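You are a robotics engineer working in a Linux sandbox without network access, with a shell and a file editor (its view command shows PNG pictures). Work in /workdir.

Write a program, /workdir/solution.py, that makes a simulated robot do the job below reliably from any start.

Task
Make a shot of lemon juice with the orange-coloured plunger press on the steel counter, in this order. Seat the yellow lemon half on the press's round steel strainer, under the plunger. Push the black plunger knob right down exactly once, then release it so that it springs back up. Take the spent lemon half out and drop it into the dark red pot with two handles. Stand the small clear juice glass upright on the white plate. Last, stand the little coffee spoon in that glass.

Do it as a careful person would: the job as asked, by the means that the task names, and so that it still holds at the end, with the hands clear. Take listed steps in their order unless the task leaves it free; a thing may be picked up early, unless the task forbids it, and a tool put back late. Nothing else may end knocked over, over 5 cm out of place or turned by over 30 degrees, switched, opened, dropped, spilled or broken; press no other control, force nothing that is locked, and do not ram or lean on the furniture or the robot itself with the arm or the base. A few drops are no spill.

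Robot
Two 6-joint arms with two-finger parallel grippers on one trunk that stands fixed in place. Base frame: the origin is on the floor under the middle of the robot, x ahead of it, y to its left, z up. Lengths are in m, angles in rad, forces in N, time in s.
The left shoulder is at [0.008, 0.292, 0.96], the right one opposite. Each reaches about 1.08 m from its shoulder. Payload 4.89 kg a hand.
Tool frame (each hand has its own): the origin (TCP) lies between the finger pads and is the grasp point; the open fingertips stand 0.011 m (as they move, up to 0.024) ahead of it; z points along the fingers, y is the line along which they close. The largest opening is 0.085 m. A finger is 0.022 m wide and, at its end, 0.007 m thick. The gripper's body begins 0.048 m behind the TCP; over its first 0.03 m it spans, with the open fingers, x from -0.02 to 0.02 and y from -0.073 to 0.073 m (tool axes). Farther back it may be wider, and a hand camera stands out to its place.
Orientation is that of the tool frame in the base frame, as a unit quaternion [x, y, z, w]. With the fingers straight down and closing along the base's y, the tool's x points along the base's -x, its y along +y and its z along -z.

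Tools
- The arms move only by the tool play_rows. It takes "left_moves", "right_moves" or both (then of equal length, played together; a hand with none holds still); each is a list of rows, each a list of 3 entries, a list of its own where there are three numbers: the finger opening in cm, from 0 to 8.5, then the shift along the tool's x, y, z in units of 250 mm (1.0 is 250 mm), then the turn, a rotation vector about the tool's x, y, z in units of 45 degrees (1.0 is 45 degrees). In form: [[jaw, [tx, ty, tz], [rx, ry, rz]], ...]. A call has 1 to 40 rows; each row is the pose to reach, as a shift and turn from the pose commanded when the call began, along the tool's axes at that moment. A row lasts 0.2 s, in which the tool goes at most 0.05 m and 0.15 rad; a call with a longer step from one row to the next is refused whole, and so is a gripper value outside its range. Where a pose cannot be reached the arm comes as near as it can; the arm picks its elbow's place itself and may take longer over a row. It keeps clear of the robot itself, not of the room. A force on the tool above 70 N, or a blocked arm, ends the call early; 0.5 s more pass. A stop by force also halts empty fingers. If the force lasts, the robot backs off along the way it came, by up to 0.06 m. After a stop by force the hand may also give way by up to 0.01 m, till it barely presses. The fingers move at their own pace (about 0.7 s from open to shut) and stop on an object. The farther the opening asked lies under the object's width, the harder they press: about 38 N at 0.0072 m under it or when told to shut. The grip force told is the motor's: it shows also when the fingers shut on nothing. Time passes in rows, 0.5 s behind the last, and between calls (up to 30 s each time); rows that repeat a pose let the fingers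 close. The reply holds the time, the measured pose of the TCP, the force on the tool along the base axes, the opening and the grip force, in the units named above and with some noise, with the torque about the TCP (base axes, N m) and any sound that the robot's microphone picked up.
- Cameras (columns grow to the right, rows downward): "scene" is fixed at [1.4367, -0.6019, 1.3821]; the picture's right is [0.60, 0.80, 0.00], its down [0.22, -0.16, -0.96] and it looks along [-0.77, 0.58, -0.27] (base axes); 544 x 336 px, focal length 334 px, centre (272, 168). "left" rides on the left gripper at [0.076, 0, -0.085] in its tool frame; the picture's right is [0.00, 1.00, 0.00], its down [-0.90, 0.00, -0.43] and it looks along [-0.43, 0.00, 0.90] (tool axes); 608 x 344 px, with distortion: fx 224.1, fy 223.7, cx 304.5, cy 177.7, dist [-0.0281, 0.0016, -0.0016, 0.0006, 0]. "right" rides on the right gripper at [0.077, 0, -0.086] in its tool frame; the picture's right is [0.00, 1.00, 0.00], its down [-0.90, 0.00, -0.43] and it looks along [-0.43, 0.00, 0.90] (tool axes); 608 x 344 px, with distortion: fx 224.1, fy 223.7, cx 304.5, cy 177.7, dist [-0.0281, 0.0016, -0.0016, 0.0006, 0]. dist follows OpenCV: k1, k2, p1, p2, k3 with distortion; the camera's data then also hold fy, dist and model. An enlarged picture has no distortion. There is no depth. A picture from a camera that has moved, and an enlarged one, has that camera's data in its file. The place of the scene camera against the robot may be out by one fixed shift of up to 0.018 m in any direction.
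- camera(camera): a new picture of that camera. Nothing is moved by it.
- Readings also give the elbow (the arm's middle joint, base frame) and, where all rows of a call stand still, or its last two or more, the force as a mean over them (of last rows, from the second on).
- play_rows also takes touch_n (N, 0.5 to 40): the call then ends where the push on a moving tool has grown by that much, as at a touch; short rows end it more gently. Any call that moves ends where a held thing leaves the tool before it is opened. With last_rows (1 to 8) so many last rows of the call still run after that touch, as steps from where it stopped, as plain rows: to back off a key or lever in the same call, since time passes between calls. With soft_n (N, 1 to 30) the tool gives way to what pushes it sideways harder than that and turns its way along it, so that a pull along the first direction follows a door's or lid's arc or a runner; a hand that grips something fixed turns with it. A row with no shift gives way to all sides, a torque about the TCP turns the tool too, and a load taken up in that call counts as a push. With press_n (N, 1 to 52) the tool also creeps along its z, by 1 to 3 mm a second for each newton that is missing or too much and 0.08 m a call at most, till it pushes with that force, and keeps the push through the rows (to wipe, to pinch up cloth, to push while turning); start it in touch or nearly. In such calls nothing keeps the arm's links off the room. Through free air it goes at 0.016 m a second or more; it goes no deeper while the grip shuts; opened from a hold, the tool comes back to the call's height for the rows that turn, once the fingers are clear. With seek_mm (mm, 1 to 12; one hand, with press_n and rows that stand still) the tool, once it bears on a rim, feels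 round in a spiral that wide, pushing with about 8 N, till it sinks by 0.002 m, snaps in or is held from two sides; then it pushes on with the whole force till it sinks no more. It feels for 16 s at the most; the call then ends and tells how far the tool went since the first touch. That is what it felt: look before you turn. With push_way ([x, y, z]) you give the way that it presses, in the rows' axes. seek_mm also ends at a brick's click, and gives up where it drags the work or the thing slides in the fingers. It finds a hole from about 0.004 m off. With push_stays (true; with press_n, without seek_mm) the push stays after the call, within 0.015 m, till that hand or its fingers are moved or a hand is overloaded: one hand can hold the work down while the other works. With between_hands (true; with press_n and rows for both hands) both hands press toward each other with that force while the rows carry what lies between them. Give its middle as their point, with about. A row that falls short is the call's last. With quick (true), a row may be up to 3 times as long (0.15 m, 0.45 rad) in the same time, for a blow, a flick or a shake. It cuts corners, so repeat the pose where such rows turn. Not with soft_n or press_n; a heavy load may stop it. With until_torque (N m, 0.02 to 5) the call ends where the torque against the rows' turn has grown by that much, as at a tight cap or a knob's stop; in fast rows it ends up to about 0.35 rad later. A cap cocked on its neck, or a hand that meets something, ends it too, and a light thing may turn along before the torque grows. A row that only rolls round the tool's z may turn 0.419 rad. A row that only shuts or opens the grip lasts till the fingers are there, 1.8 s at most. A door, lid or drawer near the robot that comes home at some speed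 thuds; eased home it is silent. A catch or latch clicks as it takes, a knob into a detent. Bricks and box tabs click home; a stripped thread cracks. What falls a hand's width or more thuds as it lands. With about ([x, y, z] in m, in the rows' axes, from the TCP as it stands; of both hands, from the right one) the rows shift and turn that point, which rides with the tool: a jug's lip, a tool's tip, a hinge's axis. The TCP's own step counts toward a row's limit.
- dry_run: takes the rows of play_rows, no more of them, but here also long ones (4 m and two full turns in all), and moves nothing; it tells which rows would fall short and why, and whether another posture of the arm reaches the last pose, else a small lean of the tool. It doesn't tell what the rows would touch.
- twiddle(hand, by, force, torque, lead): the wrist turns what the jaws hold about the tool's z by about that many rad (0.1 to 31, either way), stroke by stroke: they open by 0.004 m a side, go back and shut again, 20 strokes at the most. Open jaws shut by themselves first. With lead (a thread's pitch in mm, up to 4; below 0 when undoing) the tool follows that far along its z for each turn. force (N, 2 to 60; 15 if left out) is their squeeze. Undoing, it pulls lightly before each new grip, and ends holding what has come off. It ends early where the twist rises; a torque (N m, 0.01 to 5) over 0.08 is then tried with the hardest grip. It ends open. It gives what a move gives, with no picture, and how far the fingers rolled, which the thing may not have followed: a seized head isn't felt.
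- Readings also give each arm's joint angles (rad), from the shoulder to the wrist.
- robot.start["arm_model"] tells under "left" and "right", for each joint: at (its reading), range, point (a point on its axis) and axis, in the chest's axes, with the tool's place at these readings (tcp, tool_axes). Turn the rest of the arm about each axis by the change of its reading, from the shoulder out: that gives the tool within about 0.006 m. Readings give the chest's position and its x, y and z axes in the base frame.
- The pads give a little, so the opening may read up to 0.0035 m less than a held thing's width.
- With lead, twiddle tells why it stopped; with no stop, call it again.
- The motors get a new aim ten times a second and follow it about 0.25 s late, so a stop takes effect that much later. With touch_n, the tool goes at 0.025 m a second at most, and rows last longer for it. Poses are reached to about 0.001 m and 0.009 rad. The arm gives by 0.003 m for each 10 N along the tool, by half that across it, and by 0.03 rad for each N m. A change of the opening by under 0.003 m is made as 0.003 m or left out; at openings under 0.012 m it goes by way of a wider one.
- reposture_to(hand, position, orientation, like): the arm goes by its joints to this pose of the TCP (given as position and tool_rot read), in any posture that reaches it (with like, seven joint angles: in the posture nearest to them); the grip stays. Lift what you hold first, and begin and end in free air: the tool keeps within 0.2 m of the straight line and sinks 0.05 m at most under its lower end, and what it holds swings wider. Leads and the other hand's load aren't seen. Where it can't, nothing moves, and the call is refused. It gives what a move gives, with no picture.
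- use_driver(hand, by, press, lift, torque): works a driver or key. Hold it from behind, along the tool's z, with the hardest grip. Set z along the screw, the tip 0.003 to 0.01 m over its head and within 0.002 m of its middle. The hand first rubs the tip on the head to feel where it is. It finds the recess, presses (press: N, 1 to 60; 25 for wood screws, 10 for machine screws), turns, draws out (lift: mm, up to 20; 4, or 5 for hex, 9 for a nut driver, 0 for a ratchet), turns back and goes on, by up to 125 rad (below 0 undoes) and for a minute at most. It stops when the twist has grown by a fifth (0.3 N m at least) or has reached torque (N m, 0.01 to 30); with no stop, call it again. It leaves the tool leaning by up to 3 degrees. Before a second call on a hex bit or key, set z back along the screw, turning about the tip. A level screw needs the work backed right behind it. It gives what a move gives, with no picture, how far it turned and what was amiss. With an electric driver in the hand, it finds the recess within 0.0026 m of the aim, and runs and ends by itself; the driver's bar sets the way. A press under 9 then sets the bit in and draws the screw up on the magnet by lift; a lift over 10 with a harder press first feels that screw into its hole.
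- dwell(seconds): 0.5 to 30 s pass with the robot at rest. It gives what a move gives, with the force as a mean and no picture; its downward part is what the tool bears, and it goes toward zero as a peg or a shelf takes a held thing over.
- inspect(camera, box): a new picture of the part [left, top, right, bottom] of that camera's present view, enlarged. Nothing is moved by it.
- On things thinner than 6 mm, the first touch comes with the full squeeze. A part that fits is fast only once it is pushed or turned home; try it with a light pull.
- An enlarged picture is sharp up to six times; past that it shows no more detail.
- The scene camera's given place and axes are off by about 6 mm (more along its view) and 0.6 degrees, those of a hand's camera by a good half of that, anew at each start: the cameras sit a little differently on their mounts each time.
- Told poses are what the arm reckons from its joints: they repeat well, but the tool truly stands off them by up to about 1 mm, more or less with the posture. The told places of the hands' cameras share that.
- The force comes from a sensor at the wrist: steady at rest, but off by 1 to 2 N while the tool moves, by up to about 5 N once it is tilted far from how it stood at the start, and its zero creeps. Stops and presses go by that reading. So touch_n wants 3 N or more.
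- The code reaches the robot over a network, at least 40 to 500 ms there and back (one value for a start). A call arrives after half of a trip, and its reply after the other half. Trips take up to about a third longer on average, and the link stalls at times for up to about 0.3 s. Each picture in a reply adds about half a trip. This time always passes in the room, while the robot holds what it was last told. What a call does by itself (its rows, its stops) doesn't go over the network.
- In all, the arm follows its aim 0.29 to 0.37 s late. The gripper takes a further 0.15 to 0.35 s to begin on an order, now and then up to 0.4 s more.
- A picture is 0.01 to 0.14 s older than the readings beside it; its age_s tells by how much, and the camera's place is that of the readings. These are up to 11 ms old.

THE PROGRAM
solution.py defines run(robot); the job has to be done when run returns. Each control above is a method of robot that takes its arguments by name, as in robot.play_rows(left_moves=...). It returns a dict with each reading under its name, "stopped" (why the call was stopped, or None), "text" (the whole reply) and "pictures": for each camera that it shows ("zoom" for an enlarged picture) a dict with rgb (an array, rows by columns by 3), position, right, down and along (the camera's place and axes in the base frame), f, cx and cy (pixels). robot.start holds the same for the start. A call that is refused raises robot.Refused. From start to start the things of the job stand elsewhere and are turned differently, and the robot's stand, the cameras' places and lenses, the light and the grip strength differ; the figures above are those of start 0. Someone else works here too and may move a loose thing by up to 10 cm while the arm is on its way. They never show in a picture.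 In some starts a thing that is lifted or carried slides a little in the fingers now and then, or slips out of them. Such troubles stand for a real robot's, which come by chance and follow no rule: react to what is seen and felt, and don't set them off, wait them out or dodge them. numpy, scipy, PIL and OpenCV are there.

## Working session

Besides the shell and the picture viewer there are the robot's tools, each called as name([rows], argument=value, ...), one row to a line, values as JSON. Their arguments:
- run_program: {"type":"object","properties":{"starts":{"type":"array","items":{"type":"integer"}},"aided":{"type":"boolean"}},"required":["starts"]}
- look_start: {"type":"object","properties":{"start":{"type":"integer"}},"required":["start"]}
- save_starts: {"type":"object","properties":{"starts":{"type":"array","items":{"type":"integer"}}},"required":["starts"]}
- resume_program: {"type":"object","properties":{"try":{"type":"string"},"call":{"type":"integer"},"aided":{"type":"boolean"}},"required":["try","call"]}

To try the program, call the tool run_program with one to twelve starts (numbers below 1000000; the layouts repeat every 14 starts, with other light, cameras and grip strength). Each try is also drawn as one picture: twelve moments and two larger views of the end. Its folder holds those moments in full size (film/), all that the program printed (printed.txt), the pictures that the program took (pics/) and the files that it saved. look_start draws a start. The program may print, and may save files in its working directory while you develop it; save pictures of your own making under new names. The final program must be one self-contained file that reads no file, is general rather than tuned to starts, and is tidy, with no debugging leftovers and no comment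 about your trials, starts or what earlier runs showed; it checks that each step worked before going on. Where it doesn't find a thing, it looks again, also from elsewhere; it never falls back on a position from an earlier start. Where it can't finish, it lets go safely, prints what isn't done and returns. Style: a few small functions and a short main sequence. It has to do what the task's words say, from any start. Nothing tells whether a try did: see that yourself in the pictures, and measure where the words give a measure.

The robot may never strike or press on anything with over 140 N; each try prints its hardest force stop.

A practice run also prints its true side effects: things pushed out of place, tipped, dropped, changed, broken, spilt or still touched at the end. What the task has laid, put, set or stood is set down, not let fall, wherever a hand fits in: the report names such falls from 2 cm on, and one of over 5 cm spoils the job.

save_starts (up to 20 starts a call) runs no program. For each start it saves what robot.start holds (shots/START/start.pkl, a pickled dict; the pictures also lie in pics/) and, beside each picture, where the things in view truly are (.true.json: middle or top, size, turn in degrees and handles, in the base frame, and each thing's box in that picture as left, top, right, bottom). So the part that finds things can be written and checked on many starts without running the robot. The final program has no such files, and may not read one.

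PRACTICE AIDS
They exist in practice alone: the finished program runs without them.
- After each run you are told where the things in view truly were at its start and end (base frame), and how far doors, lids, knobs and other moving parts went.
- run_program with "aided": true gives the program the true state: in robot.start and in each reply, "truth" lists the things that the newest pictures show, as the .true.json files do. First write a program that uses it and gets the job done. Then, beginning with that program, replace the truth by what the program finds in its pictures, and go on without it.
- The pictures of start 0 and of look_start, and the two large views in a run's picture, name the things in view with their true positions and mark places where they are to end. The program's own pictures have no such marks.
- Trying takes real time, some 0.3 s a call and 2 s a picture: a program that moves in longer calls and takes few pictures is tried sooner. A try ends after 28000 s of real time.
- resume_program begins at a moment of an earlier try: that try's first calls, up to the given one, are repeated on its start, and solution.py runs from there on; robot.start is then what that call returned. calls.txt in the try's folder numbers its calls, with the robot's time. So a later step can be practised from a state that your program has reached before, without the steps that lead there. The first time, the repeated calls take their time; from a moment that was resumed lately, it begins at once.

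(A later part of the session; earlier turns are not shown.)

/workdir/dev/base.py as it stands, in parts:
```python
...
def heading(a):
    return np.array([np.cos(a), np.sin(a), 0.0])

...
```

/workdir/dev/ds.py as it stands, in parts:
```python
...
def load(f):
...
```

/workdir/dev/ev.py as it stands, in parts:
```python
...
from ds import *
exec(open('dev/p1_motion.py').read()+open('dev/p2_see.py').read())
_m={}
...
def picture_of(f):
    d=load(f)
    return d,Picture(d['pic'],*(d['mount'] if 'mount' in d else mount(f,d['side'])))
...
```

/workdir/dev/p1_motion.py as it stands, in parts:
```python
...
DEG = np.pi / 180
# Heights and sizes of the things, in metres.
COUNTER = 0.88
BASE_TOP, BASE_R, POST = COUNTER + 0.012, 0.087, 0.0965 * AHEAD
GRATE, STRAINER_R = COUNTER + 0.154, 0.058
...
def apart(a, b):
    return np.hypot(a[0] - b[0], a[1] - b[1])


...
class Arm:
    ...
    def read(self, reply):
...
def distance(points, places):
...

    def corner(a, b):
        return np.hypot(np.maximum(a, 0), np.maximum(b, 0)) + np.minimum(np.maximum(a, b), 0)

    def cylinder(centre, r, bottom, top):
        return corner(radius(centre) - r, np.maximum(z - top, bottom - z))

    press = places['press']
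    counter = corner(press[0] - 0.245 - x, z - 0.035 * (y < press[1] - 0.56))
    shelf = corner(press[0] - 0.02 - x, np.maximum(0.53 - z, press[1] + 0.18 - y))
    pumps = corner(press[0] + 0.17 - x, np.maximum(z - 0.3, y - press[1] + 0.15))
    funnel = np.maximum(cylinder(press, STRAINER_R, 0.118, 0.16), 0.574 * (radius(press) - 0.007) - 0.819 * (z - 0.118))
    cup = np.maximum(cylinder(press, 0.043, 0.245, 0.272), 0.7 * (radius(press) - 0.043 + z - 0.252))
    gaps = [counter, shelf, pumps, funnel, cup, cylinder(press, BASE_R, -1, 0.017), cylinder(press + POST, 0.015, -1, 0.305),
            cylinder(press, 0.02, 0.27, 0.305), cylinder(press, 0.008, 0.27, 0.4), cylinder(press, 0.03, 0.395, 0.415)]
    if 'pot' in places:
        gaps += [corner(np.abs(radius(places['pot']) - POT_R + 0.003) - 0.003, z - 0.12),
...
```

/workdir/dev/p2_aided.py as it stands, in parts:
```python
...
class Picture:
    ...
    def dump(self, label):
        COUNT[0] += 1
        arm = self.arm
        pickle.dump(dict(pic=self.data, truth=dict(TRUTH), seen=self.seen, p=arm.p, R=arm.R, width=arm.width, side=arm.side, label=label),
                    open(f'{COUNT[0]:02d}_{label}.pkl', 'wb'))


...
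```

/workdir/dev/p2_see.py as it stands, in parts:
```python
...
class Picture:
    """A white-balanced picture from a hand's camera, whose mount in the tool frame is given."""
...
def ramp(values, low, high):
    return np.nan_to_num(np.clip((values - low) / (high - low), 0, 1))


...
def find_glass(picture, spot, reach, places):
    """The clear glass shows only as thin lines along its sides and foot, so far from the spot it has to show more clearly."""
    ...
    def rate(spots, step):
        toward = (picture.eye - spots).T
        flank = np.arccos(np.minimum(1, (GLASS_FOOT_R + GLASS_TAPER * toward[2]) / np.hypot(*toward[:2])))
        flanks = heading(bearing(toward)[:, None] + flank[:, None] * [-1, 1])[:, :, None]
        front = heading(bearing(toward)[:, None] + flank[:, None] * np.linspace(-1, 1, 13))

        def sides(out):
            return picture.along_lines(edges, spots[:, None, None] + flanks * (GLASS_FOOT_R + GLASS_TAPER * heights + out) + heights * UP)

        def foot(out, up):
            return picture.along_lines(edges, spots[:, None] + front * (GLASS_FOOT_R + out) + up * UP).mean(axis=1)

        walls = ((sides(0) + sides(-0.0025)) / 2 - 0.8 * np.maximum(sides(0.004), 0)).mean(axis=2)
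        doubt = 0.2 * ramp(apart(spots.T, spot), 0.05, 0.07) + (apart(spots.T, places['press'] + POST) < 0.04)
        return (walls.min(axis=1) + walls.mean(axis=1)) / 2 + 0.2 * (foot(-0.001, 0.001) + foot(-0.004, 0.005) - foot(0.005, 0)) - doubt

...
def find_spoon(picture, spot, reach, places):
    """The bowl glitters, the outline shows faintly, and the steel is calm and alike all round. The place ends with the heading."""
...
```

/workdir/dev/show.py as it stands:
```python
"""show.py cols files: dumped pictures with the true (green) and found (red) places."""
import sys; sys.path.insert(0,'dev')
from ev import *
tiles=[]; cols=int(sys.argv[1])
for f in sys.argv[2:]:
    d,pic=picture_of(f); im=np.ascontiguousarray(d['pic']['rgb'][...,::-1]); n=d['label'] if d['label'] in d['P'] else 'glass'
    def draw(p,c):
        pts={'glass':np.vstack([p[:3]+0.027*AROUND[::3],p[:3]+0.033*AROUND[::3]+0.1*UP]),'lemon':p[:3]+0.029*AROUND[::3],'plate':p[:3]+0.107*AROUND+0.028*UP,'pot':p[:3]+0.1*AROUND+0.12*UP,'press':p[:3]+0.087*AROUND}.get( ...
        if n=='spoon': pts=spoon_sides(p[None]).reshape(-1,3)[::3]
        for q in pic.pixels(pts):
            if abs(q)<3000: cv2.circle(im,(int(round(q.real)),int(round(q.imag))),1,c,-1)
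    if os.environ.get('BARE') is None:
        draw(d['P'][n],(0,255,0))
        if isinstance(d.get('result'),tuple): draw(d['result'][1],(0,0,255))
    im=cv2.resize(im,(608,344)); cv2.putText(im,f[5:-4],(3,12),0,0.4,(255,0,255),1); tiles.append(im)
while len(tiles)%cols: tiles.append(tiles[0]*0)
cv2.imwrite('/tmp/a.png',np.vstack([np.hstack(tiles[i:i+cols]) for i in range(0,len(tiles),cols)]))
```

```bash
cd /workdir && grep -E "^==|glass|^plan" runs/025_start86/log.txt | cut -c1-150 | tail -48; cat runs/025_start86/printed.txt; python dev/show.py 2 runs/025_start86/{059,069,071,081,017,058}_*.pkl
```

```text
== find_the_press
plan right False [ 0 57] gaps 0.099 0.138
PIC 17 glass r rng=0.34 score=1.56 at=[ 0.924 -0.028  0.892] err=[22.4 -0.2  0. ]  WRONG
== put_the_glass_under_the_spout
PIC 22 glass r rng=0.81 score=1.50 at=[ 0.902 -0.029  0.892] err=[ 0.1 -0.5  0. ]  
plan left True [-30  15   0] gaps 0.025 0.086
PIC 24 glass l rng=0.25 score=2.36 at=[ 0.902 -0.031  0.892] err=[ 0.4 -2.9  0. ]  
PIC 25 glass l rng=0.21 score=2.38 at=[ 0.901 -0.031  0.892] err=[-0.7 -2.5  0. ]  
PIC 26 glass l rng=0.23 score=2.75 at=[ 0.88  -0.06   0.892] err=[-2.3 -0.6  0. ]  
== seat_the_lemon
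plan right False [10 30] gaps 0.011 0.11
== push_the_plunger_once
PIC 38 glass r rng=0.78 score=1.15 at=[ 0.877 -0.064  0.892] err=[-4.7 -5.   0. ]  
plan right False [20 15] gaps 0.032 0.169
PIC 41 glass l rng=0.86 score=2.84 at=[ 0.885 -0.059  0.892] err=[ 3.3 -0.3  0. ]  
== see_the_juice_and_the_plunger_up
PIC 44 glass r rng=0.80 score=2.07 at=[ 0.895 -0.05   0.892] err=[13.3  9.   0. ]  
== drop_the_lemon_into_the_pot
plan left False [-40 -10] gaps 0.011 0.069
== stand_the_glass_on_the_plate
PIC 57 glass r rng=0.79 score=1.67 at=[ 0.886 -0.057  0.892] err=[4.1 1.7 0. ]  
plan right False [-20  28   0] gaps 0.019 0.043
PIC 59 glass r rng=0.19 score=2.50 at=[0.757 0.019 0.88 ] err=[-125.4   78.5  -12. ]  WRONG
plan right False [ 40  28 -25] gaps 0.032 0.053
PIC 63 glass r rng=0.79 score=0.89 at=[ 0.886 -0.057  0.892] err=[3.7 1.6 0. ]  MISSED
PIC 64 glass r rng=0.71 score=0.12 at=[ 0.833 -0.638  0.88 ] err=  
PIC 65 glass r rng=0.63 score=0.07 at=[ 0.804 -0.349  0.896] err=  
PIC 66 glass r rng=0.74 score=0.89 at=[ 0.808 -0.056  0.892] err=[-73.8   2.8   0. ]  MISSED
PIC 67 glass l rng=0.68 score=0.19 at=[0.833 0.25  0.88 ] err=  
plan left False [ 0 57] gaps 0.182 0.34
PIC 69 glass l rng=0.38 score=2.18 at=[0.665 0.014 0.88 ] err=  WRONG
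plan right False [ 40  28 -25] gaps 0.032 0.087
PIC 71 glass r rng=0.18 score=1.75 at=[ 0.572 -0.11   0.88 ] err=  WRONG
plan right False [  0  28 -25] gaps 0.032 0.069
PIC 75 glass r rng=0.60 score=0.81 at=[ 0.518 -0.11   0.88 ] err=  
PIC 76 glass r rng=0.71 score=0.14 at=[ 0.834 -0.639  0.88 ] err=  
PIC 77 glass r rng=0.77 score=0.18 at=[ 0.918 -0.165  0.88 ] err=[  36.2 -105.9  -12. ]  
PIC 78 glass r rng=0.79 score=1.05 at=[ 0.89  -0.054  0.892] err=[7.7 4.8 0. ]  
PIC 79 glass l rng=0.65 score=0.24 at=[0.803 0.272 0.88 ] err=  
plan right True [10 15  0] gaps 0.016 0.086
PIC 81 glass r rng=0.25 score=1.73 at=[ 0.894 -0.057  0.892] err=[12.2  1.7  0. ]  WRONG
PIC 82 glass r rng=0.20 score=2.15 at=[ 0.882 -0.057  0.892] err=[-0.1  2.1  0. ]  
PIC 84 glass r rng=0.23 score=1.75 at=[ 0.791 -0.266  0.889] err=[-3.8  1.9  0. ]  
== stand_the_spoon_in_the_glass
PIC 87 glass r rng=0.64 score=2.97 at=[ 0.788 -0.27   0.889] err=[-6.9 -2.4  0. ]  
plan right False [57] gaps 0.071 0.103
plan right False [0] gaps 0.018 0.081
PIC 94 glass l rng=0.95 score=2.82 at=[ 0.791 -0.256  0.889] err=[-4.2 12.3  0. ]  
stand the glass on the plate: the way is not clear
stand the glass on the plate: the way is not clear
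```

View /tmp/a.png

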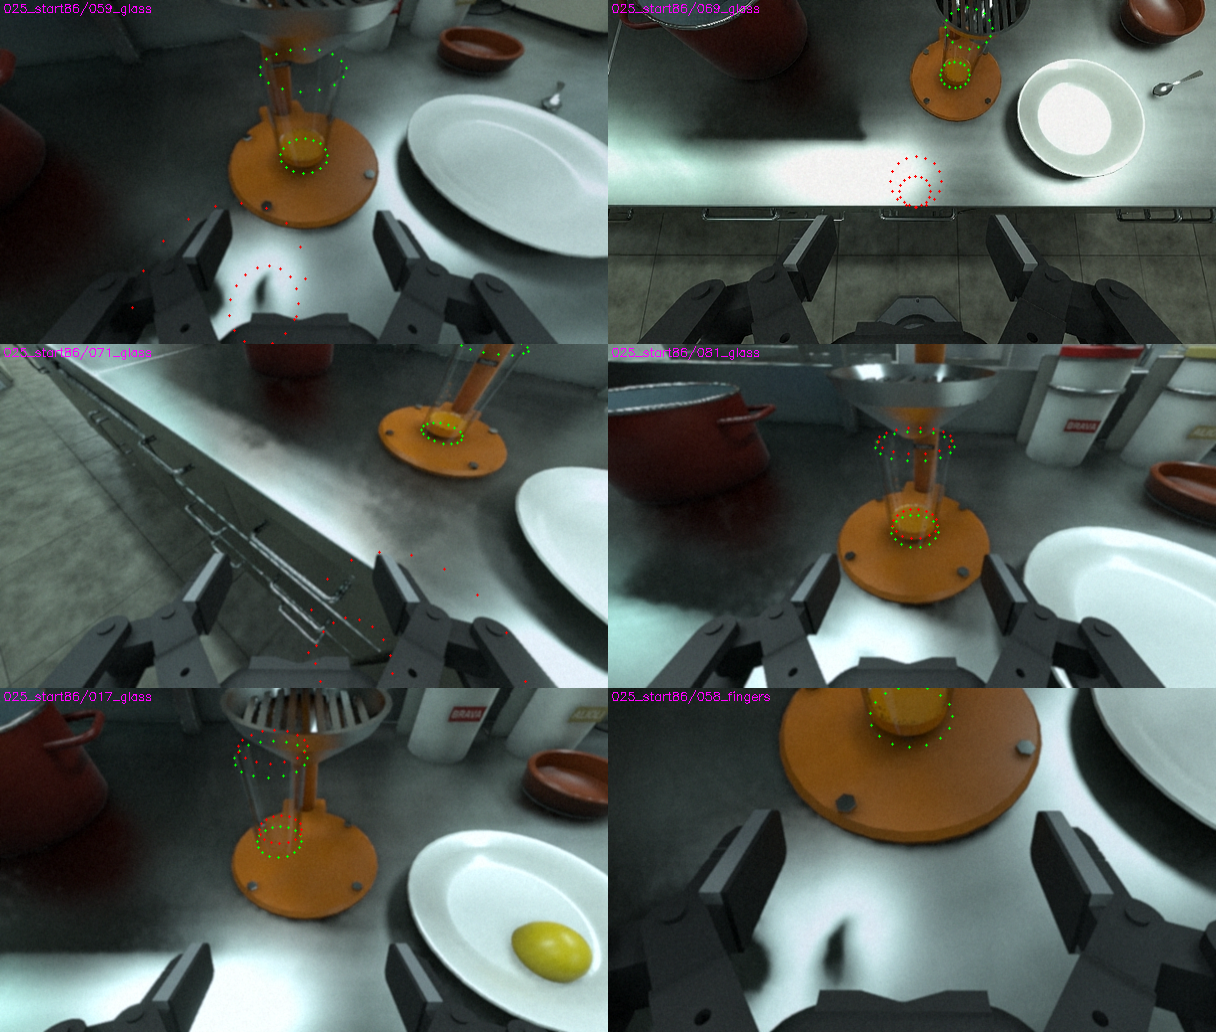

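```bash
cd /workdir && nproc && cp dev/p1_motion.py dev/old/p1_025.py && cp dev/p2_see.py dev/old/p2_025.py && cp dev/p3_steps.py dev/old/p3_025.py && python - <<'EOF'
s=open('dev/p2_see.py').read()
old="""        doubt = 0.2 * ramp(apart(spots.T, spot), 0.05, 0.07) + (apart(spots.T, places['press'] + POST) < 0.04)
"""
new="""        unfit = (flank < 62 * DEG) | (spots[:, 0] < places['press'][0] - FRONT_EDGE) | (apart(spots.T, places['press'] + POST) < 0.04)
        doubt = 0.2 * ramp(apart(spots.T, spot), 0.05, 0.07) + unfit
"""
assert old in s; open('dev/p2_see.py','w').write(s.replace(old,new))
s=open('dev/p1_motion.py').read()
s=s.replace("COUNTER = 0.88\n","COUNTER, FRONT_EDGE = 0.88, 0.245                                          # the edge from the press's middle\n")
s=s.replace("corner(press[0] - 0.245 - x,","corner(press[0] - FRONT_EDGE - x,")
open('dev/p1_motion.py','w').write(s)
EOF
cat > dev/gl5.py <<'EOF'
import sys,glob; sys.path.insert(0,'dev')
from ev import *
from multiprocessing import Pool
def one(f):
    d=load(f)
    if 'places' not in d or 'glass' not in d['P'] or 'mount' not in d: return None
    pic=Picture(d['pic'],*d['mount']); s,p=find_glass(pic,d['spot'],d['reach'],d['places']); t=d['P']['glass']
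    there='small glass' in d['seen'] and np.abs(t[:2]-d['spot'][:2]).max()<d['reach']
    tw=pic.eye-t; el=np.degrees(np.arctan2(tw[2],np.hypot(*tw[:2])))
    return f[5:-10],there,s,np.linalg.norm(p-t),np.linalg.norm(tw),el,d['result'][0],np.linalg.norm(d['result'][1]-t)
if __name__=='__main__':
    R=[r for r in Pool(4).map(one,sorted(glob.glob('runs/02[1245]_*/*_glass.pkl')+[f for a in sys.argv[1:] for f in glob.glob(a+'/*_glass.pkl')]),8) if r]
    pickle.dump(R,open('/tmp/gl5.pkl','wb'))
    print(len(R),'there',sum(r[1] for r in R),'max elevation',max(r[5] for r in R if r[1]))
    for r in R:
        lim=0.012+0.025*r[4]
        tag=lambda s,e:'WRONG' if s>1 and e>lim else 'MISSED' if r[1] and s<=1 else 'ok'
        if tag(r[2],r[3])!='ok' or tag(r[6],r[7])!='ok': print(r[0],'rng %.2f el %.0f'%r[4:6],'now %.2f %.0f'%(r[2],r[3]*1000),tag(r[2],r[3]),'| then %.2f %.0f'%(r[6],r[7]*1000),tag(r[6],r[7]))
    print('absent top',sorted([round(r[2],2) for r in R if not r[1]])[-8:])
EOF
time OMP_NUM_THREADS=1 python dev/gl5.py
```

```text
2
585 there 575 max elevation 61.98243380565004
021_start28/022 rng 0.87 el 30 now 1.20 8 ok | then 1.60 63 WRONG
021_start39/022 rng 0.72 el 37 now 1.18 9 ok | then 1.61 133 WRONG
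021_start39/024 rng 0.25 el 42 now 1.63 4 ok | then 1.80 104 WRONG
022_start41/070 rng 0.20 el 62 now 1.95 1 ok | then 1.90 86 WRONG
022_start42/061 rng 0.20 el 61 now 1.77 0 ok | then 2.47 86 WRONG
022_start42/067 rng 0.20 el 59 now 2.02 4 ok | then 2.37 96 WRONG
022_start44/025 rng 0.21 el 53 now 2.19 40 WRONG | then 2.19 40 WRONG
022_start44/028 rng 0.81 el 33 now 1.37 52 WRONG | then 1.37 52 WRONG
022_start45/064 rng 0.21 el 60 now 2.68 3 ok | then 2.95 65 WRONG
022_start45/070 rng 0.21 el 59 now 2.77 2 ok | then 2.90 65 WRONG
022_start45/076 rng 0.21 el 59 now 2.84 2 ok | then 2.82 65 WRONG
022_start48/060 rng 0.20 el 60 now 2.27 4 ok | then 2.81 62 WRONG
025_start86/017 rng 0.32 el 42 now 1.56 22 WRONG | then 1.56 22 WRONG
025_start86/059 rng 0.24 el 48 now 2.28 1 ok | then 2.50 148 WRONG
025_start86/063 rng 0.78 el 34 now 0.89 4 MISSED | then 0.89 4 MISSED
025_start86/066 rng 0.78 el 34 now 0.89 74 MISSED | then 0.89 74 MISSED
025_start86/069 rng 0.46 el 53 now 1.31 11 ok | then 2.18 229 WRONG
025_start86/071 rng 0.38 el 26 now 0.06 227 ok | then 1.75 315 WRONG
absent top [np.float64(0.07), np.float64(0.12), np.float64(0.14), np.float64(0.18), np.float64(0.19), np.float64(0.24), np.float64(0.36), np.float64(2.15)]
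real	2m46.481s
user	5m4.184s
sys	0m22.795s
```

```bash
cd /workdir && cat > /tmp/c.py <<'EOF'
import sys,glob; sys.path.insert(0,'dev')
from ev import *
R=pickle.load(open('/tmp/gl5.pkl','rb'))
print([r for r in R if not r[1] and r[2]>1])
for f in ['025_start86/059','025_start86/069','025_start86/071','022_start42/061','022_start45/064','021_start39/024']:
    d,pic=picture_of(f'runs/{f}_glass.pkl'); tw=pic.eye-d['result'][1]; print(f,np.degrees(np.arccos(min(1,(0.027+0.06*tw[2])/np.hypot(*tw[:2])))), d['reach'])
EOF
python /tmp/c.py; grep -E "glass|^==" runs/022_start44/log.txt | head -14 | cut -c1-120; python dev/show.py 2 runs/022_start44/{025,028}_glass.pkl
```

```text
[('025_start86/082', np.False_, np.float64(2.149726263701925), np.float64(0.002101873241857804), np.float64(0.20299362625947334), np.float64(54.94475501993582), np.float64(2.149726263701925), np.float64(0.002101873241857804))]
025_start86/059 0.0 0.13
025_start86/069 4.837017141181878 0.2
025_start86/071 0.0 0.13
022_start42/061 0.0 0.13
022_start45/064 21.814301359485768 0.13
021_start39/024 82.45734063180515 0.13
== find_the_press
PIC 17 glass r rng=0.33 score=1.57 at=[ 0.902 -0.03   0.892] err=[-0.3 -1.8  0. ]  
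== put_the_glass_under_the_spout
PIC 22 glass r rng=0.81 score=1.31 at=[ 0.899 -0.031  0.892] err=[-2.7 -2.9  0. ]  
PIC 24 glass l rng=0.25 score=2.11 at=[ 0.903 -0.029  0.892] err=[ 1.3 -1.4  0. ]  
PIC 25 glass l rng=0.23 score=2.19 at=[ 0.929 -0.057  0.892] err=[ 26.9 -29.    0. ]  WRONG
PIC 28 glass r rng=0.81 score=1.37 at=[ 0.927 -0.073  0.892] err=[ 25.3 -45.4   0. ]  WRONG
PIC 30 glass l rng=0.22 score=2.07 at=[ 0.899 -0.023  0.892] err=[-3.4  5.3  0. ]  
PIC 33 glass l rng=0.25 score=2.00 at=[ 0.903 -0.03   0.892] err=[ 1.5 -2.3  0. ]  
PIC 34 glass l rng=0.21 score=2.23 at=[ 0.902 -0.029  0.892] err=[-0.1 -1.4  0. ]  
PIC 35 glass l rng=0.23 score=2.54 at=[ 0.881 -0.06   0.892] err=[-1.1  0.7  0. ]  
== seat_the_lemon
== push_the_plunger_once
PIC 47 glass r rng=0.79 score=1.51 at=[ 0.885 -0.06   0.892] err=[2.6 1.1 0. ]  
```

View /tmp/a.png

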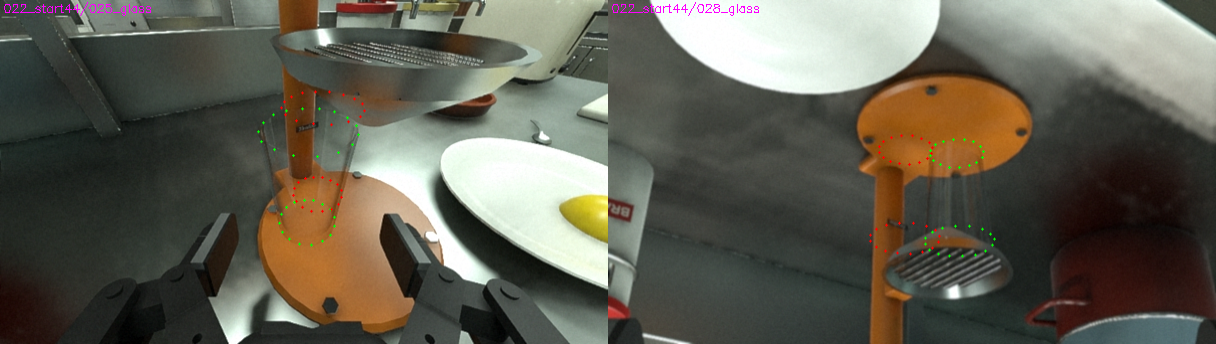

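```bash
cd /workdir && sed -i 's/(flank < 62 \* DEG)/(flank < 50 * DEG)/; s/places\[.press.\] + POST) < 0.04)/places['"'press'"'] + POST) < 0.055)/' dev/p2_see.py && grep -n unfit dev/p2_see.py; for s in 66 68; do echo == $s; grep "== stand_the_spoon" -A400 runs/025_start$s/log.txt | grep -E "spoon|touch_n|w=0.00|plan" | sed -E 's/err=\[[^]]*\] F/F/' | cut -c1-150 | head -24; done
```

```text
169:        unfit = (flank < 50 * DEG) | (spots[:, 0] < places['press'][0] - FRONT_EDGE) | (apart(spots.T, places['press'] + POST) < 0.055)
170:        doubt = 0.2 * ramp(apart(spots.T, spot), 0.05, 0.07) + unfit
== 66
== stand_the_spoon_in_the_glass
PIC 62 spoon r rng=0.72 score=1.12 at=[ 0.927 -0.482  0.88   0.658] err=[1.7 0.5 0. ]  
PIC 63 spoon r rng=0.85 score=0.74 at=[ 1.066 -0.191  0.907  1.855] err=  
PIC 64 spoon r rng=0.83 score=0.50 at=[ 1.019 -0.125  0.905  2.321] err=  
PIC 65 spoon l rng=0.72 score=0.68 at=[0.908 0.329 0.88  1.617] err=  
plan right False [-57] gaps 0.036 0.175
PIC 67 spoon r rng=0.25 score=1.49 at=[ 0.927 -0.48   0.88   0.663] err=[1.  2.1 0. ]  
  t=369.0 r p=[ 0.8583 -0.5339  0.9093] F=[-0.5  0.1  0.5] w=0.0304 g=0.0 {'touch_n': 6}  
  t=371.8 r p=[ 0.8592 -0.5332  0.903 ] F=[0.  0.3 1.2] w=0.0304 g=0.5 {'touch_n': 3} stopped in row 11 (right hand): the force on the tool changed by
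  t=382.4 r p=[ 0.8583 -0.5332  1.0138] F=[-0.4  0.1  0. ] w=0.0852 g=0.1 {'touch_n': 10}  
PIC 73 spoon r rng=0.74 score=1.34 at=[ 0.958 -0.427  0.88   0.722] err=[-3.3  0.4  0. ]  
plan right False [-57] gaps 0.071 0.153
PIC 75 spoon r rng=0.25 score=1.48 at=[ 0.959 -0.428  0.88   0.716] err=[-1.8  0.2  0. ]  
  t=421.2 r p=[ 0.894  -0.4846  0.9092] F=[-0.2  0.1  0.6] w=0.03 g=0.0 {'touch_n': 6}  
  t=424.0 r p=[ 0.894  -0.4845  0.903 ] F=[-0.4  0.2  1.3] w=0.03 g=0.2 {'touch_n': 3} stopped in row 11 (right hand): the force on the tool changed b
plan right False [30] gaps 0.017 0.023
  t=450.2 r p=[ 0.9749 -0.2167  1.0372] F=[0.3 1.6 1.3] w=0.0104 g=31.8 {'touch_n': 3}  
  t=453.1 r p=[ 0.9734 -0.2171  1.0051] F=[0.1 2.4 3.9] w=0.0104 g=31.4 {'touch_n': 3}  
== 68
== stand_the_spoon_in_the_glass
PIC 71 spoon r rng=0.74 score=0.95 at=[ 0.953 -0.437  0.88   1.524] err=[ 1.9 -3.4  0. ]  MISSED
PIC 72 spoon r rng=0.76 score=0.54 at=[ 0.92  -0.128  0.907  1.733] err=  
PIC 73 spoon l rng=0.79 score=0.71 at=[ 0.74  -0.068  0.88  -2.63 ] err=  
PIC 74 spoon l rng=0.82 score=0.77 at=[1.027 0.497 0.88  1.862] err=  
plan left False [ 0 57] gaps 0.172 0.272
PIC 76 spoon l rng=0.41 score=0.71 at=[ 0.741  0.586  0.88  -0.75 ] err=  
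plan left False [ 0 57] gaps 0.056 0.207
PIC 78 spoon l rng=0.23 score=0.55 at=[ 0.691  0.573  0.88  -1.501] err=  
plan left False [-20  57] gaps 0.156 0.255
PIC 80 spoon l rng=0.47 score=0.75 at=[ 0.874 -0.052  0.88  -0.494] err=  
plan right False [ 0 57] gaps 0.056 0.108
PIC 82 spoon r rng=0.28 score=0.55 at=[ 0.762 -0.036  0.88   0.93 ] err=  
plan right False [20 57] gaps 0.148 0.343
PIC 84 spoon r rng=0.40 score=0.70 at=[ 0.791 -0.343  0.88   0.93 ] err=  
plan right False [20 57] gaps 0.035 0.185
PIC 86 spoon r rng=0.20 score=0.62 at=[ 0.725 -0.174  0.88  -1.716] err=  
plan right False [ 0 57] gaps 0.21 0.36
PIC 88 spoon r rng=0.43 score=1.33 at=[ 0.951 -0.43   0.88   1.547] err=[0.4 3.6 0. ]  
plan right False [57] gaps 0.029 0.127
PIC 90 spoon r rng=0.17 score=1.35 at=[ 0.95  -0.433  0.88   1.542] err=[-0.8  0.6  0. ]  
  t=692.2 r p=[ 0.9462 -0.5195  0.9164] F=[-0.4  0.3  0. ] w=0.0295 g=0.1 {'touch_n': 6} stopped in row 7 (right hand): the force on the tool changed 
  t=693.7 r p=[ 0.946  -0.5195  0.9164] F=[0.5 1.3 0.6] w=0.0295 g=0.1 {'touch_n': 3} stopped in row 3 (right hand): the force on the tool changed by 
  t=706.0 r p=[ 0.9355 -0.5183  1.0268] F=[-1.3  0.4  0. ] w=0.0853 g=0.0 {'touch_n': 10}  
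```

```bash
cd /workdir && cat runs/025_start68/printed.txt; grep "PIC 90" -A200 runs/025_start68/log.txt | sed -E 's/err=\[[^]]*\] F/F/' | cut -c1-130 | grep -vE "w=0.085[0-9]? g=0.[0-9] *$" | head -50; python - <<'EOF'
import sys; sys.path.insert(0,'dev')
from ev import *
import glob
for f in sorted(glob.glob('runs/025_start68/*spoon.pkl'))[-6:]:
    d=load(f); print(f,d['truth']['coffee spoon'])
EOF
python dev/show.py 2 $(ls runs/025_start68/*spoon.pkl | tail -6)
```

```text
drop the lemon into the pot: stopped in row 1 (left hand): the held thing left the tool
stand the spoon in the glass: the spoon is not in the fingers
stand the spoon in the glass: stopped in row 5 (right hand): the held thing left the tool
PIC 90 spoon r rng=0.17 score=1.35 at=[ 0.95  -0.433  0.88   1.542] err=[-0.8  0.6  0. ]  
  t=689.5 r p=[ 0.9448 -0.5195  0.9446] F=[-0.7  0.9  0.5] w=0.0295 g=0.0   
  t=692.2 r p=[ 0.9462 -0.5195  0.9164] F=[-0.4  0.3  0. ] w=0.0295 g=0.1 {'touch_n': 6} stopped in row 7 (right hand): the force 
  t=693.7 r p=[ 0.946  -0.5195  0.9164] F=[0.5 1.3 0.6] w=0.0295 g=0.1 {'touch_n': 3} stopped in row 3 (right hand): the force on 
  t=695.0 r p=[ 0.946  -0.5196  0.9175] F=[-0.3  0.8  0.5] w=0.0295 g=0.2   
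  t=697.5 r p=[ 0.946  -0.5196  0.9174] F=[-0.3  0.8  0.5] w=0.0 g=30.2   
  t=706.0 r p=[ 0.9355 -0.5183  1.0268] F=[-1.3  0.4  0. ] w=0.0853 g=0.0 {'touch_n': 10}  
PIC 91 plate r rng=0.70 score=2.00 at=[ 0.831 -0.158  0.88 ] err=[-2.5 -4.1  0. ]  
PIC 92 pot l rng=0.76 score=2.50 at=[0.956 0.465 0.88 ] err=[-0.7  1.3  0. ]  
PIC 93 glass r rng=0.68 score=3.07 at=[ 0.813 -0.161  0.889] err=[-5.4 -5.9  0. ]  
PIC 94 stood r 0.06317726081403965
PIC 95 stood l 0.03722769400307256
PIC 96 spoon r rng=0.74 score=1.43 at=[ 0.952 -0.438  0.88   1.559] err=[ 1.7 -3.5  0. ]  
plan right False [57] gaps 0.029 0.127
PIC 97 fingers r trust=0.58 [-0.5 -0.7  3.4]
PIC 98 spoon r rng=0.17 score=1.33 at=[ 0.949 -0.434  0.88   1.565] err=[-1.7  0.1  0. ]  
  t=760.5 r p=[ 0.9451 -0.5193  0.9436] F=[-0.7  1.6  0. ] w=0.0304 g=0.0   
  t=763.0 r p=[ 0.9465 -0.5204  0.9107] F=[-0.1  0.5  0.6] w=0.0304 g=0.0 {'touch_n': 6}  
  t=765.7 r p=[ 0.9459 -0.5201  0.9056] F=[-0.1  1.4  1. ] w=0.0304 g=0.1 {'touch_n': 3} stopped in row 9 (right hand): the force 
  t=767.0 r p=[ 0.9461 -0.5201  0.9066] F=[-0.3  0.4  0.3] w=0.0304 g=0.0   
  t=769.3 r p=[ 0.9461 -0.5201  0.9068] F=[-0.4  0.   0.6] w=0.0092 g=37.9   
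  t=771.1 r p=[ 0.9243 -0.518   0.9556] F=[-0.6  0.7  0.1] w=0.0 g=30.6  stopped in row 5 (right hand): the held thing left the to
  t=779.5 r p=[ 0.9131 -0.5162  1.0646] F=[-0.3  0.9 -0.4] w=0.0853 g=0.0 {'touch_n': 10}  
PIC 99 plate r rng=0.70 score=2.00 at=[ 0.831 -0.16   0.88 ] err=[-2.5 -5.6  0. ]  
PIC 100 pot l rng=0.76 score=2.50 at=[0.956 0.464 0.88 ] err=[-0.7 -0.2  0. ]  
PIC 101 glass r rng=0.68 score=3.15 at=[ 0.812 -0.162  0.889] err=[-6.1 -6.6  0. ]  
PIC 102 stood r 0.060839734945588766
PIC 103 stood l 0.03402749140994529
PIC 104 spoon r rng=0.74 score=1.38 at=[ 0.944 -0.44   0.88   1.664] err=[ 1.7 -3.6  0. ]  
plan right False [57] gaps 0.029 0.127
PIC 105 fingers r trust=0.58 [-0.5 -0.7  3.4]
PIC 106 spoon r rng=0.17 score=1.38 at=[ 0.94  -0.434  0.88   1.653] err=[-2.2  1.7  0. ]  
  t=833.8 r p=[ 0.9452 -0.5205  0.9435] F=[-1.1 -0.1  0.8] w=0.0295 g=0.0   
  t=836.3 r p=[ 0.9451 -0.5204  0.9104] F=[-0.6  0.6  0.4] w=0.0295 g=0.1 {'touch_n': 6}  
  t=839.3 r p=[ 0.9451 -0.5202  0.9062] F=[-0.6  0.5  0.5] w=0.0295 g=0.2 {'touch_n': 3} stopped in row 10 (right hand): the force
  t=840.6 r p=[ 0.9452 -0.5202  0.9069] F=[-1.4  0.9  0.8] w=0.0295 g=0.0   
  t=843.1 r p=[ 0.9452 -0.5202  0.9071] F=[-1.   1.   0.8] w=0.0092 g=38.0   
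  t=846.8 r p=[ 0.8459 -0.5096  1.044 ] F=[-1.   0.3 -0.1] w=0.0088 g=37.7   
plan right False [10] gaps 0.019 0.081
  t=852.4 r p=[ 0.827  -0.1542  1.1416] F=[ 0.7  1.1 -1.7] w=0.0088 g=37.9   
  t=853.7 r p=[ 0.8259 -0.1536  1.1426] F=[ 1.3  1.  -2.2] w=0.0088 g=37.7   
  t=855.0 r p=[ 0.8262 -0.1548  1.1423] F=[ 0.9  1.1 -1.7] w=0.0088 g=38.2   
PIC 107 glass l rng=0.88 score=2.82 at=[ 0.812 -0.146  0.889] err=[-5.6  9.4  0. ]  
  t=858.3 r p=[ 0.8268 -0.1546  1.1424] F=[ 0.5  1.7 -1.2] w=0.0084 g=38.0   
  t=860.0 r p=[ 0.8261 -0.1548  1.102 ] F=[ 0.8  1.3 -1.7] w=0.0084 g=37.8   
  t=865.5 r p=[ 0.8222 -0.1553  1.0368] F=[ 0.7  1.5 -1.6] w=0.0084 g=37.8 {'touch_n': 3}  
  t=868.9 r p=[ 0.8199 -0.1557  1.004 ] F=[ 0.6  1.3 -2. ] w=0.0084 g=37.9 {'touch_n': 3}  
  t=871.2 r p=[ 0.8197 -0.1556  1.0042] F=[-0.2  2.  -1.8] w=0.0248 g=0.0   
  t=873.7 r p=[ 0.7422 -0.1698  1.0471] F=[ 0.8  1.2 -1.9] w=0.0248 g=0.0   
PIC 108 stood r 0.749963463709609
runs/025_start68/088_spoon.pkl {'name': 'coffee spoon', 'centre': [0.95, -0.474, 0.885], 'size': [0.119, 0.025, 0.01], 'yaw': 89.0, 'tilt': 0, 'foot_top_z': [0.88, 0.89]}
runs/025_start68/090_spoon.pkl {'name': 'coffee spoon', 'centre': [0.95, -0.474, 0.885], 'size': [0.119, 0.025, 0.01], 'yaw': 89.0, 'tilt': 0, 'foot_top_z': [0.88, 0.89]}
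runs/025_start68/096_spoon.pkl {'name': 'coffee spoon', 'centre': [0.95, -0.474, 0.885], 'size': [0.119, 0.025, 0.01], 'yaw': 89.0, 'tilt': 0, 'foot_top_z': [0.88, 0.89]}
runs/025_start68/098_spoon.pkl {'name': 'coffee spoon', 'centre': [0.95, -0.474, 0.885], 'size': [0.119, 0.025, 0.01], 'yaw': 89.0, 'tilt': 0, 'foot_top_z': [0.88, 0.89]}
runs/025_start68/104_spoon.pkl {'name': 'coffee spoon', 'centre': [0.946, -0.476, 0.885], 'size': [0.119, 0.025, 0.01], 'yaw': 95.0, 'tilt': 0, 'foot_top_z': [0.88, 0.89]}
runs/025_start68/106_spoon.pkl {'name': 'coffee spoon', 'centre': [0.946, -0.476, 0.885], 'size': [0.119, 0.025, 0.01], 'yaw': 95.0, 'tilt': 0, 'foot_top_z': [0.88, 0.89]}
```

View /tmp/a.png

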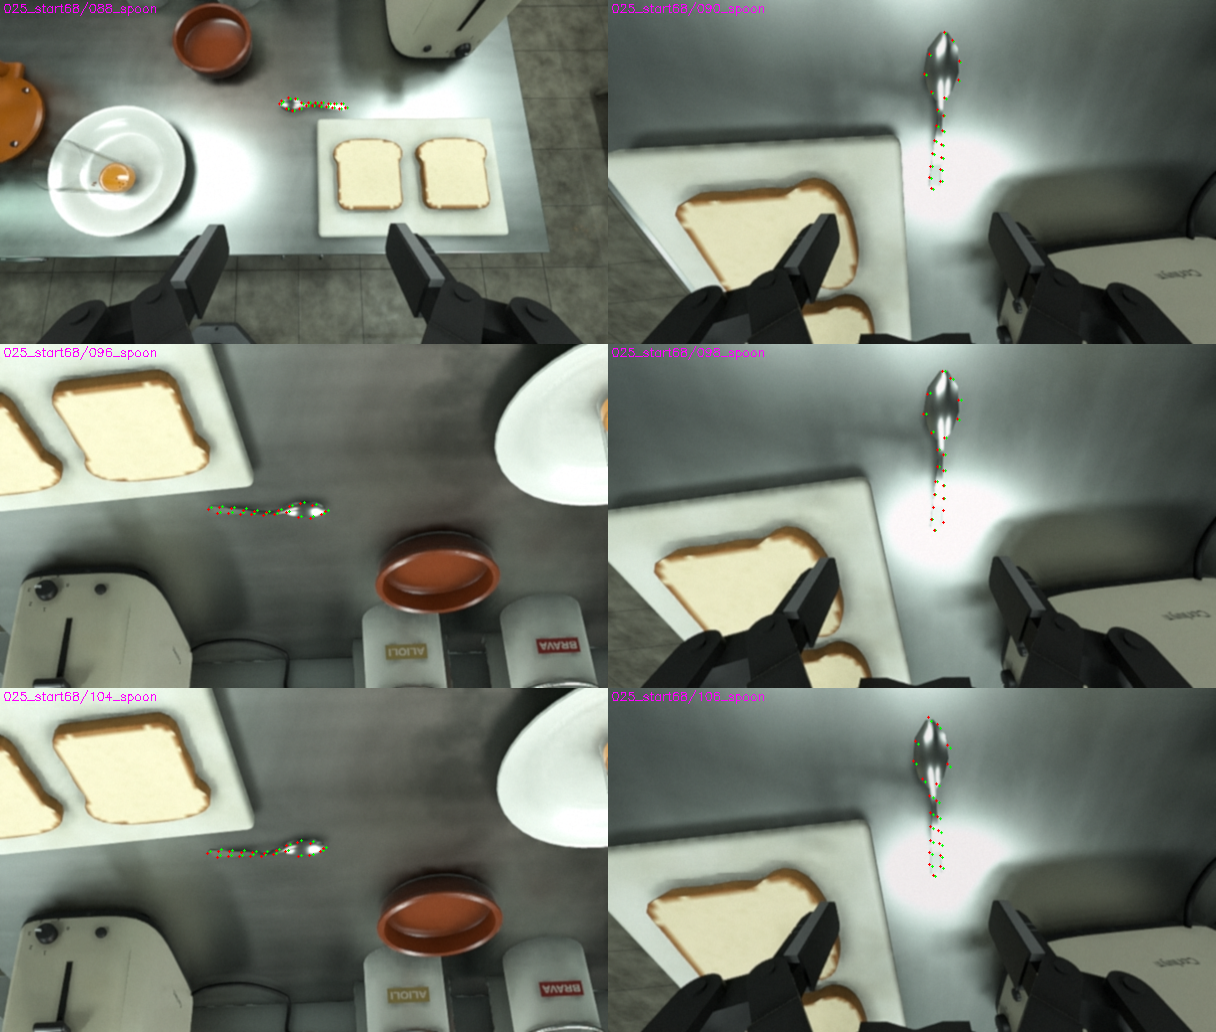

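```bash
cd /workdir && cat > /tmp/c.py <<'EOF'
import sys,glob; sys.path.insert(0,'dev')
from ev import *
E=[]
for f in sorted(glob.glob('runs/02[45]_*/*_spoon.pkl')+glob.glob('runs/02[12]_*/*_spoon.pkl')):
    d=load(f)
    if 'spoon' not in d['P'] or 'mount' not in d: continue
    t=d['P']['spoon']; pic=Picture(d['pic'],*d['mount'])
    if np.linalg.norm(pic.eye-t[:3])>0.3 or apart(d['spot'],t)>0.05: continue
    s,p=d['result'] if f[5:8] in('024','025') else find_spoon(pic,d['spot'],0.03,d['places'])
    e=p[:3]-0.0865*heading(p[3])-t[:3]+0.0865*heading(t[3])
    E.append((f[5:-10],round(s,2),round(e@heading(t[3])*1000,1),round(e@heading(t[3]+np.pi/2)*1000,1)))
print(len(E)); print(np.percentile([e[2:] for e in E],[0,5,50,95,100],axis=0).round(1)); print([e for e in E if abs(e[3])>3 or abs(e[2])>4])
EOF
python /tmp/c.py | sed 's/np.float64//g'; grep "== stand_the_spoon" -A400 runs/025_start74/log.txt | grep -E "spoon|touch_n|left the|plan" | sed -E 's/err=\[[^]]*\] F/F/' | cut -c1-150 | head -20; tail -45 runs/025_start74/calls.txt | tr '\n' ';'
```

```text
45
[[-4.  -2.9]
 [-2.6 -1.5]
 [ 0.  -0.1]
 [ 3.   1.8]
 [ 4.2  2.5]]
[('021_start36/088', (1.25), (4.2), (-0.1))]
== stand_the_spoon_in_the_glass
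PIC 66 spoon r rng=0.65 score=1.31 at=[ 0.809 -0.275  0.88   0.559] err=[-0.8 -0.2  0. ]  
PIC 67 spoon r rng=0.73 score=0.67 at=[ 0.745 -0.003  0.901  1.077] err=  
PIC 68 spoon l rng=0.69 score=0.53 at=[0.693 0.047 0.88  0.634] err=  
PIC 69 spoon l rng=0.64 score=0.66 at=[ 0.769  0.564  0.88  -1.286] err=  
plan right False [-57] gaps 0.036 0.175
PIC 71 spoon r rng=0.25 score=1.51 at=[ 0.809 -0.274  0.88   0.564] err=[-0.7  1.1  0. ]  
  t=397.5 r p=[ 0.7362 -0.3195  0.9096] F=[1.  0.8 0.4] w=0.0304 g=0.0 {'touch_n': 6}  
  t=399.7 r p=[ 0.7361 -0.32    0.904 ] F=[ 0.9 -0.4  0.7] w=0.0304 g=0.1 {'touch_n': 3} stopped in row 8 (right hand): the force on the tool changed 
plan right False [0] gaps 0.018 0.059
  t=408.6 r p=[ 0.7997 -0.2255  1.0529] F=[ 0.7 -0.5 -1. ] w=0.0 g=28.7  stopped in row 12 (right hand): the held thing left the tool; the commanded p
  t=416.2 r p=[ 0.7511 -0.216   1.1501] F=[ 1.2 -0.4 -1. ] w=0.0851 g=0.1 {'touch_n': 10}  
PIC 77 spoon r rng=0.66 score=1.04 at=[ 0.756 -0.124  0.889 -1.792] err=[-3.2 -4.6  0. ]  
PIC 83 spoon r rng=0.67 score=1.20 at=[ 0.758 -0.122  0.889 -1.774] err=[-1.4 -3.1  0. ]  
PIC 89 spoon r rng=0.67 score=1.17 at=[ 0.758 -0.121  0.889 -1.786] err=[-1.9 -1.9  0. ]  
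PIC 95 spoon r rng=0.67 score=1.20 at=[ 0.758 -0.121  0.889 -1.786] err=[-1.9 -2.2  0. ]  
217 397.5 s play_rows;218 399.7 s play_rows;219 400.6 s play_rows;220 402.7 s play_rows;221 405.6 s play_rows;222 408.6 s play_rows;223 411.1 s play_rows;224 416.2 s play_rows;225 421.4 s play_rows;226 423.5 s play_rows;227 424.4 s play_rows;228 425.9 s play_rows;229 426.0 s inspect;230 426.2 s inspect;231 426.5 s inspect;232 427.7 s inspect;233 430.6 s play_rows;234 430.7 s inspect;235 432.3 s play_rows;236 432.4 s inspect;237 437.0 s play_rows;238 437.1 s inspect;239 440.0 s play_rows;240 440.1 s inspect;241 440.3 s inspect;242 441.5 s inspect;243 444.4 s play_rows;244 444.4 s inspect;245 444.6 s inspect;246 448.5 s inspect;247 451.3 s play_rows;248 451.4 s inspect;249 451.6 s inspect;250 452.8 s inspect;251 455.7 s play_rows;252 455.8 s inspect;253 456.0 s inspect;254 459.8 s inspect;255 462.6 s play_rows;256 462.7 s inspect;257 462.9 s inspect;258 464.5 s inspect;259 467.3 s play_rows;260 467.4 s inspect;261 467.6 s inspect;
```

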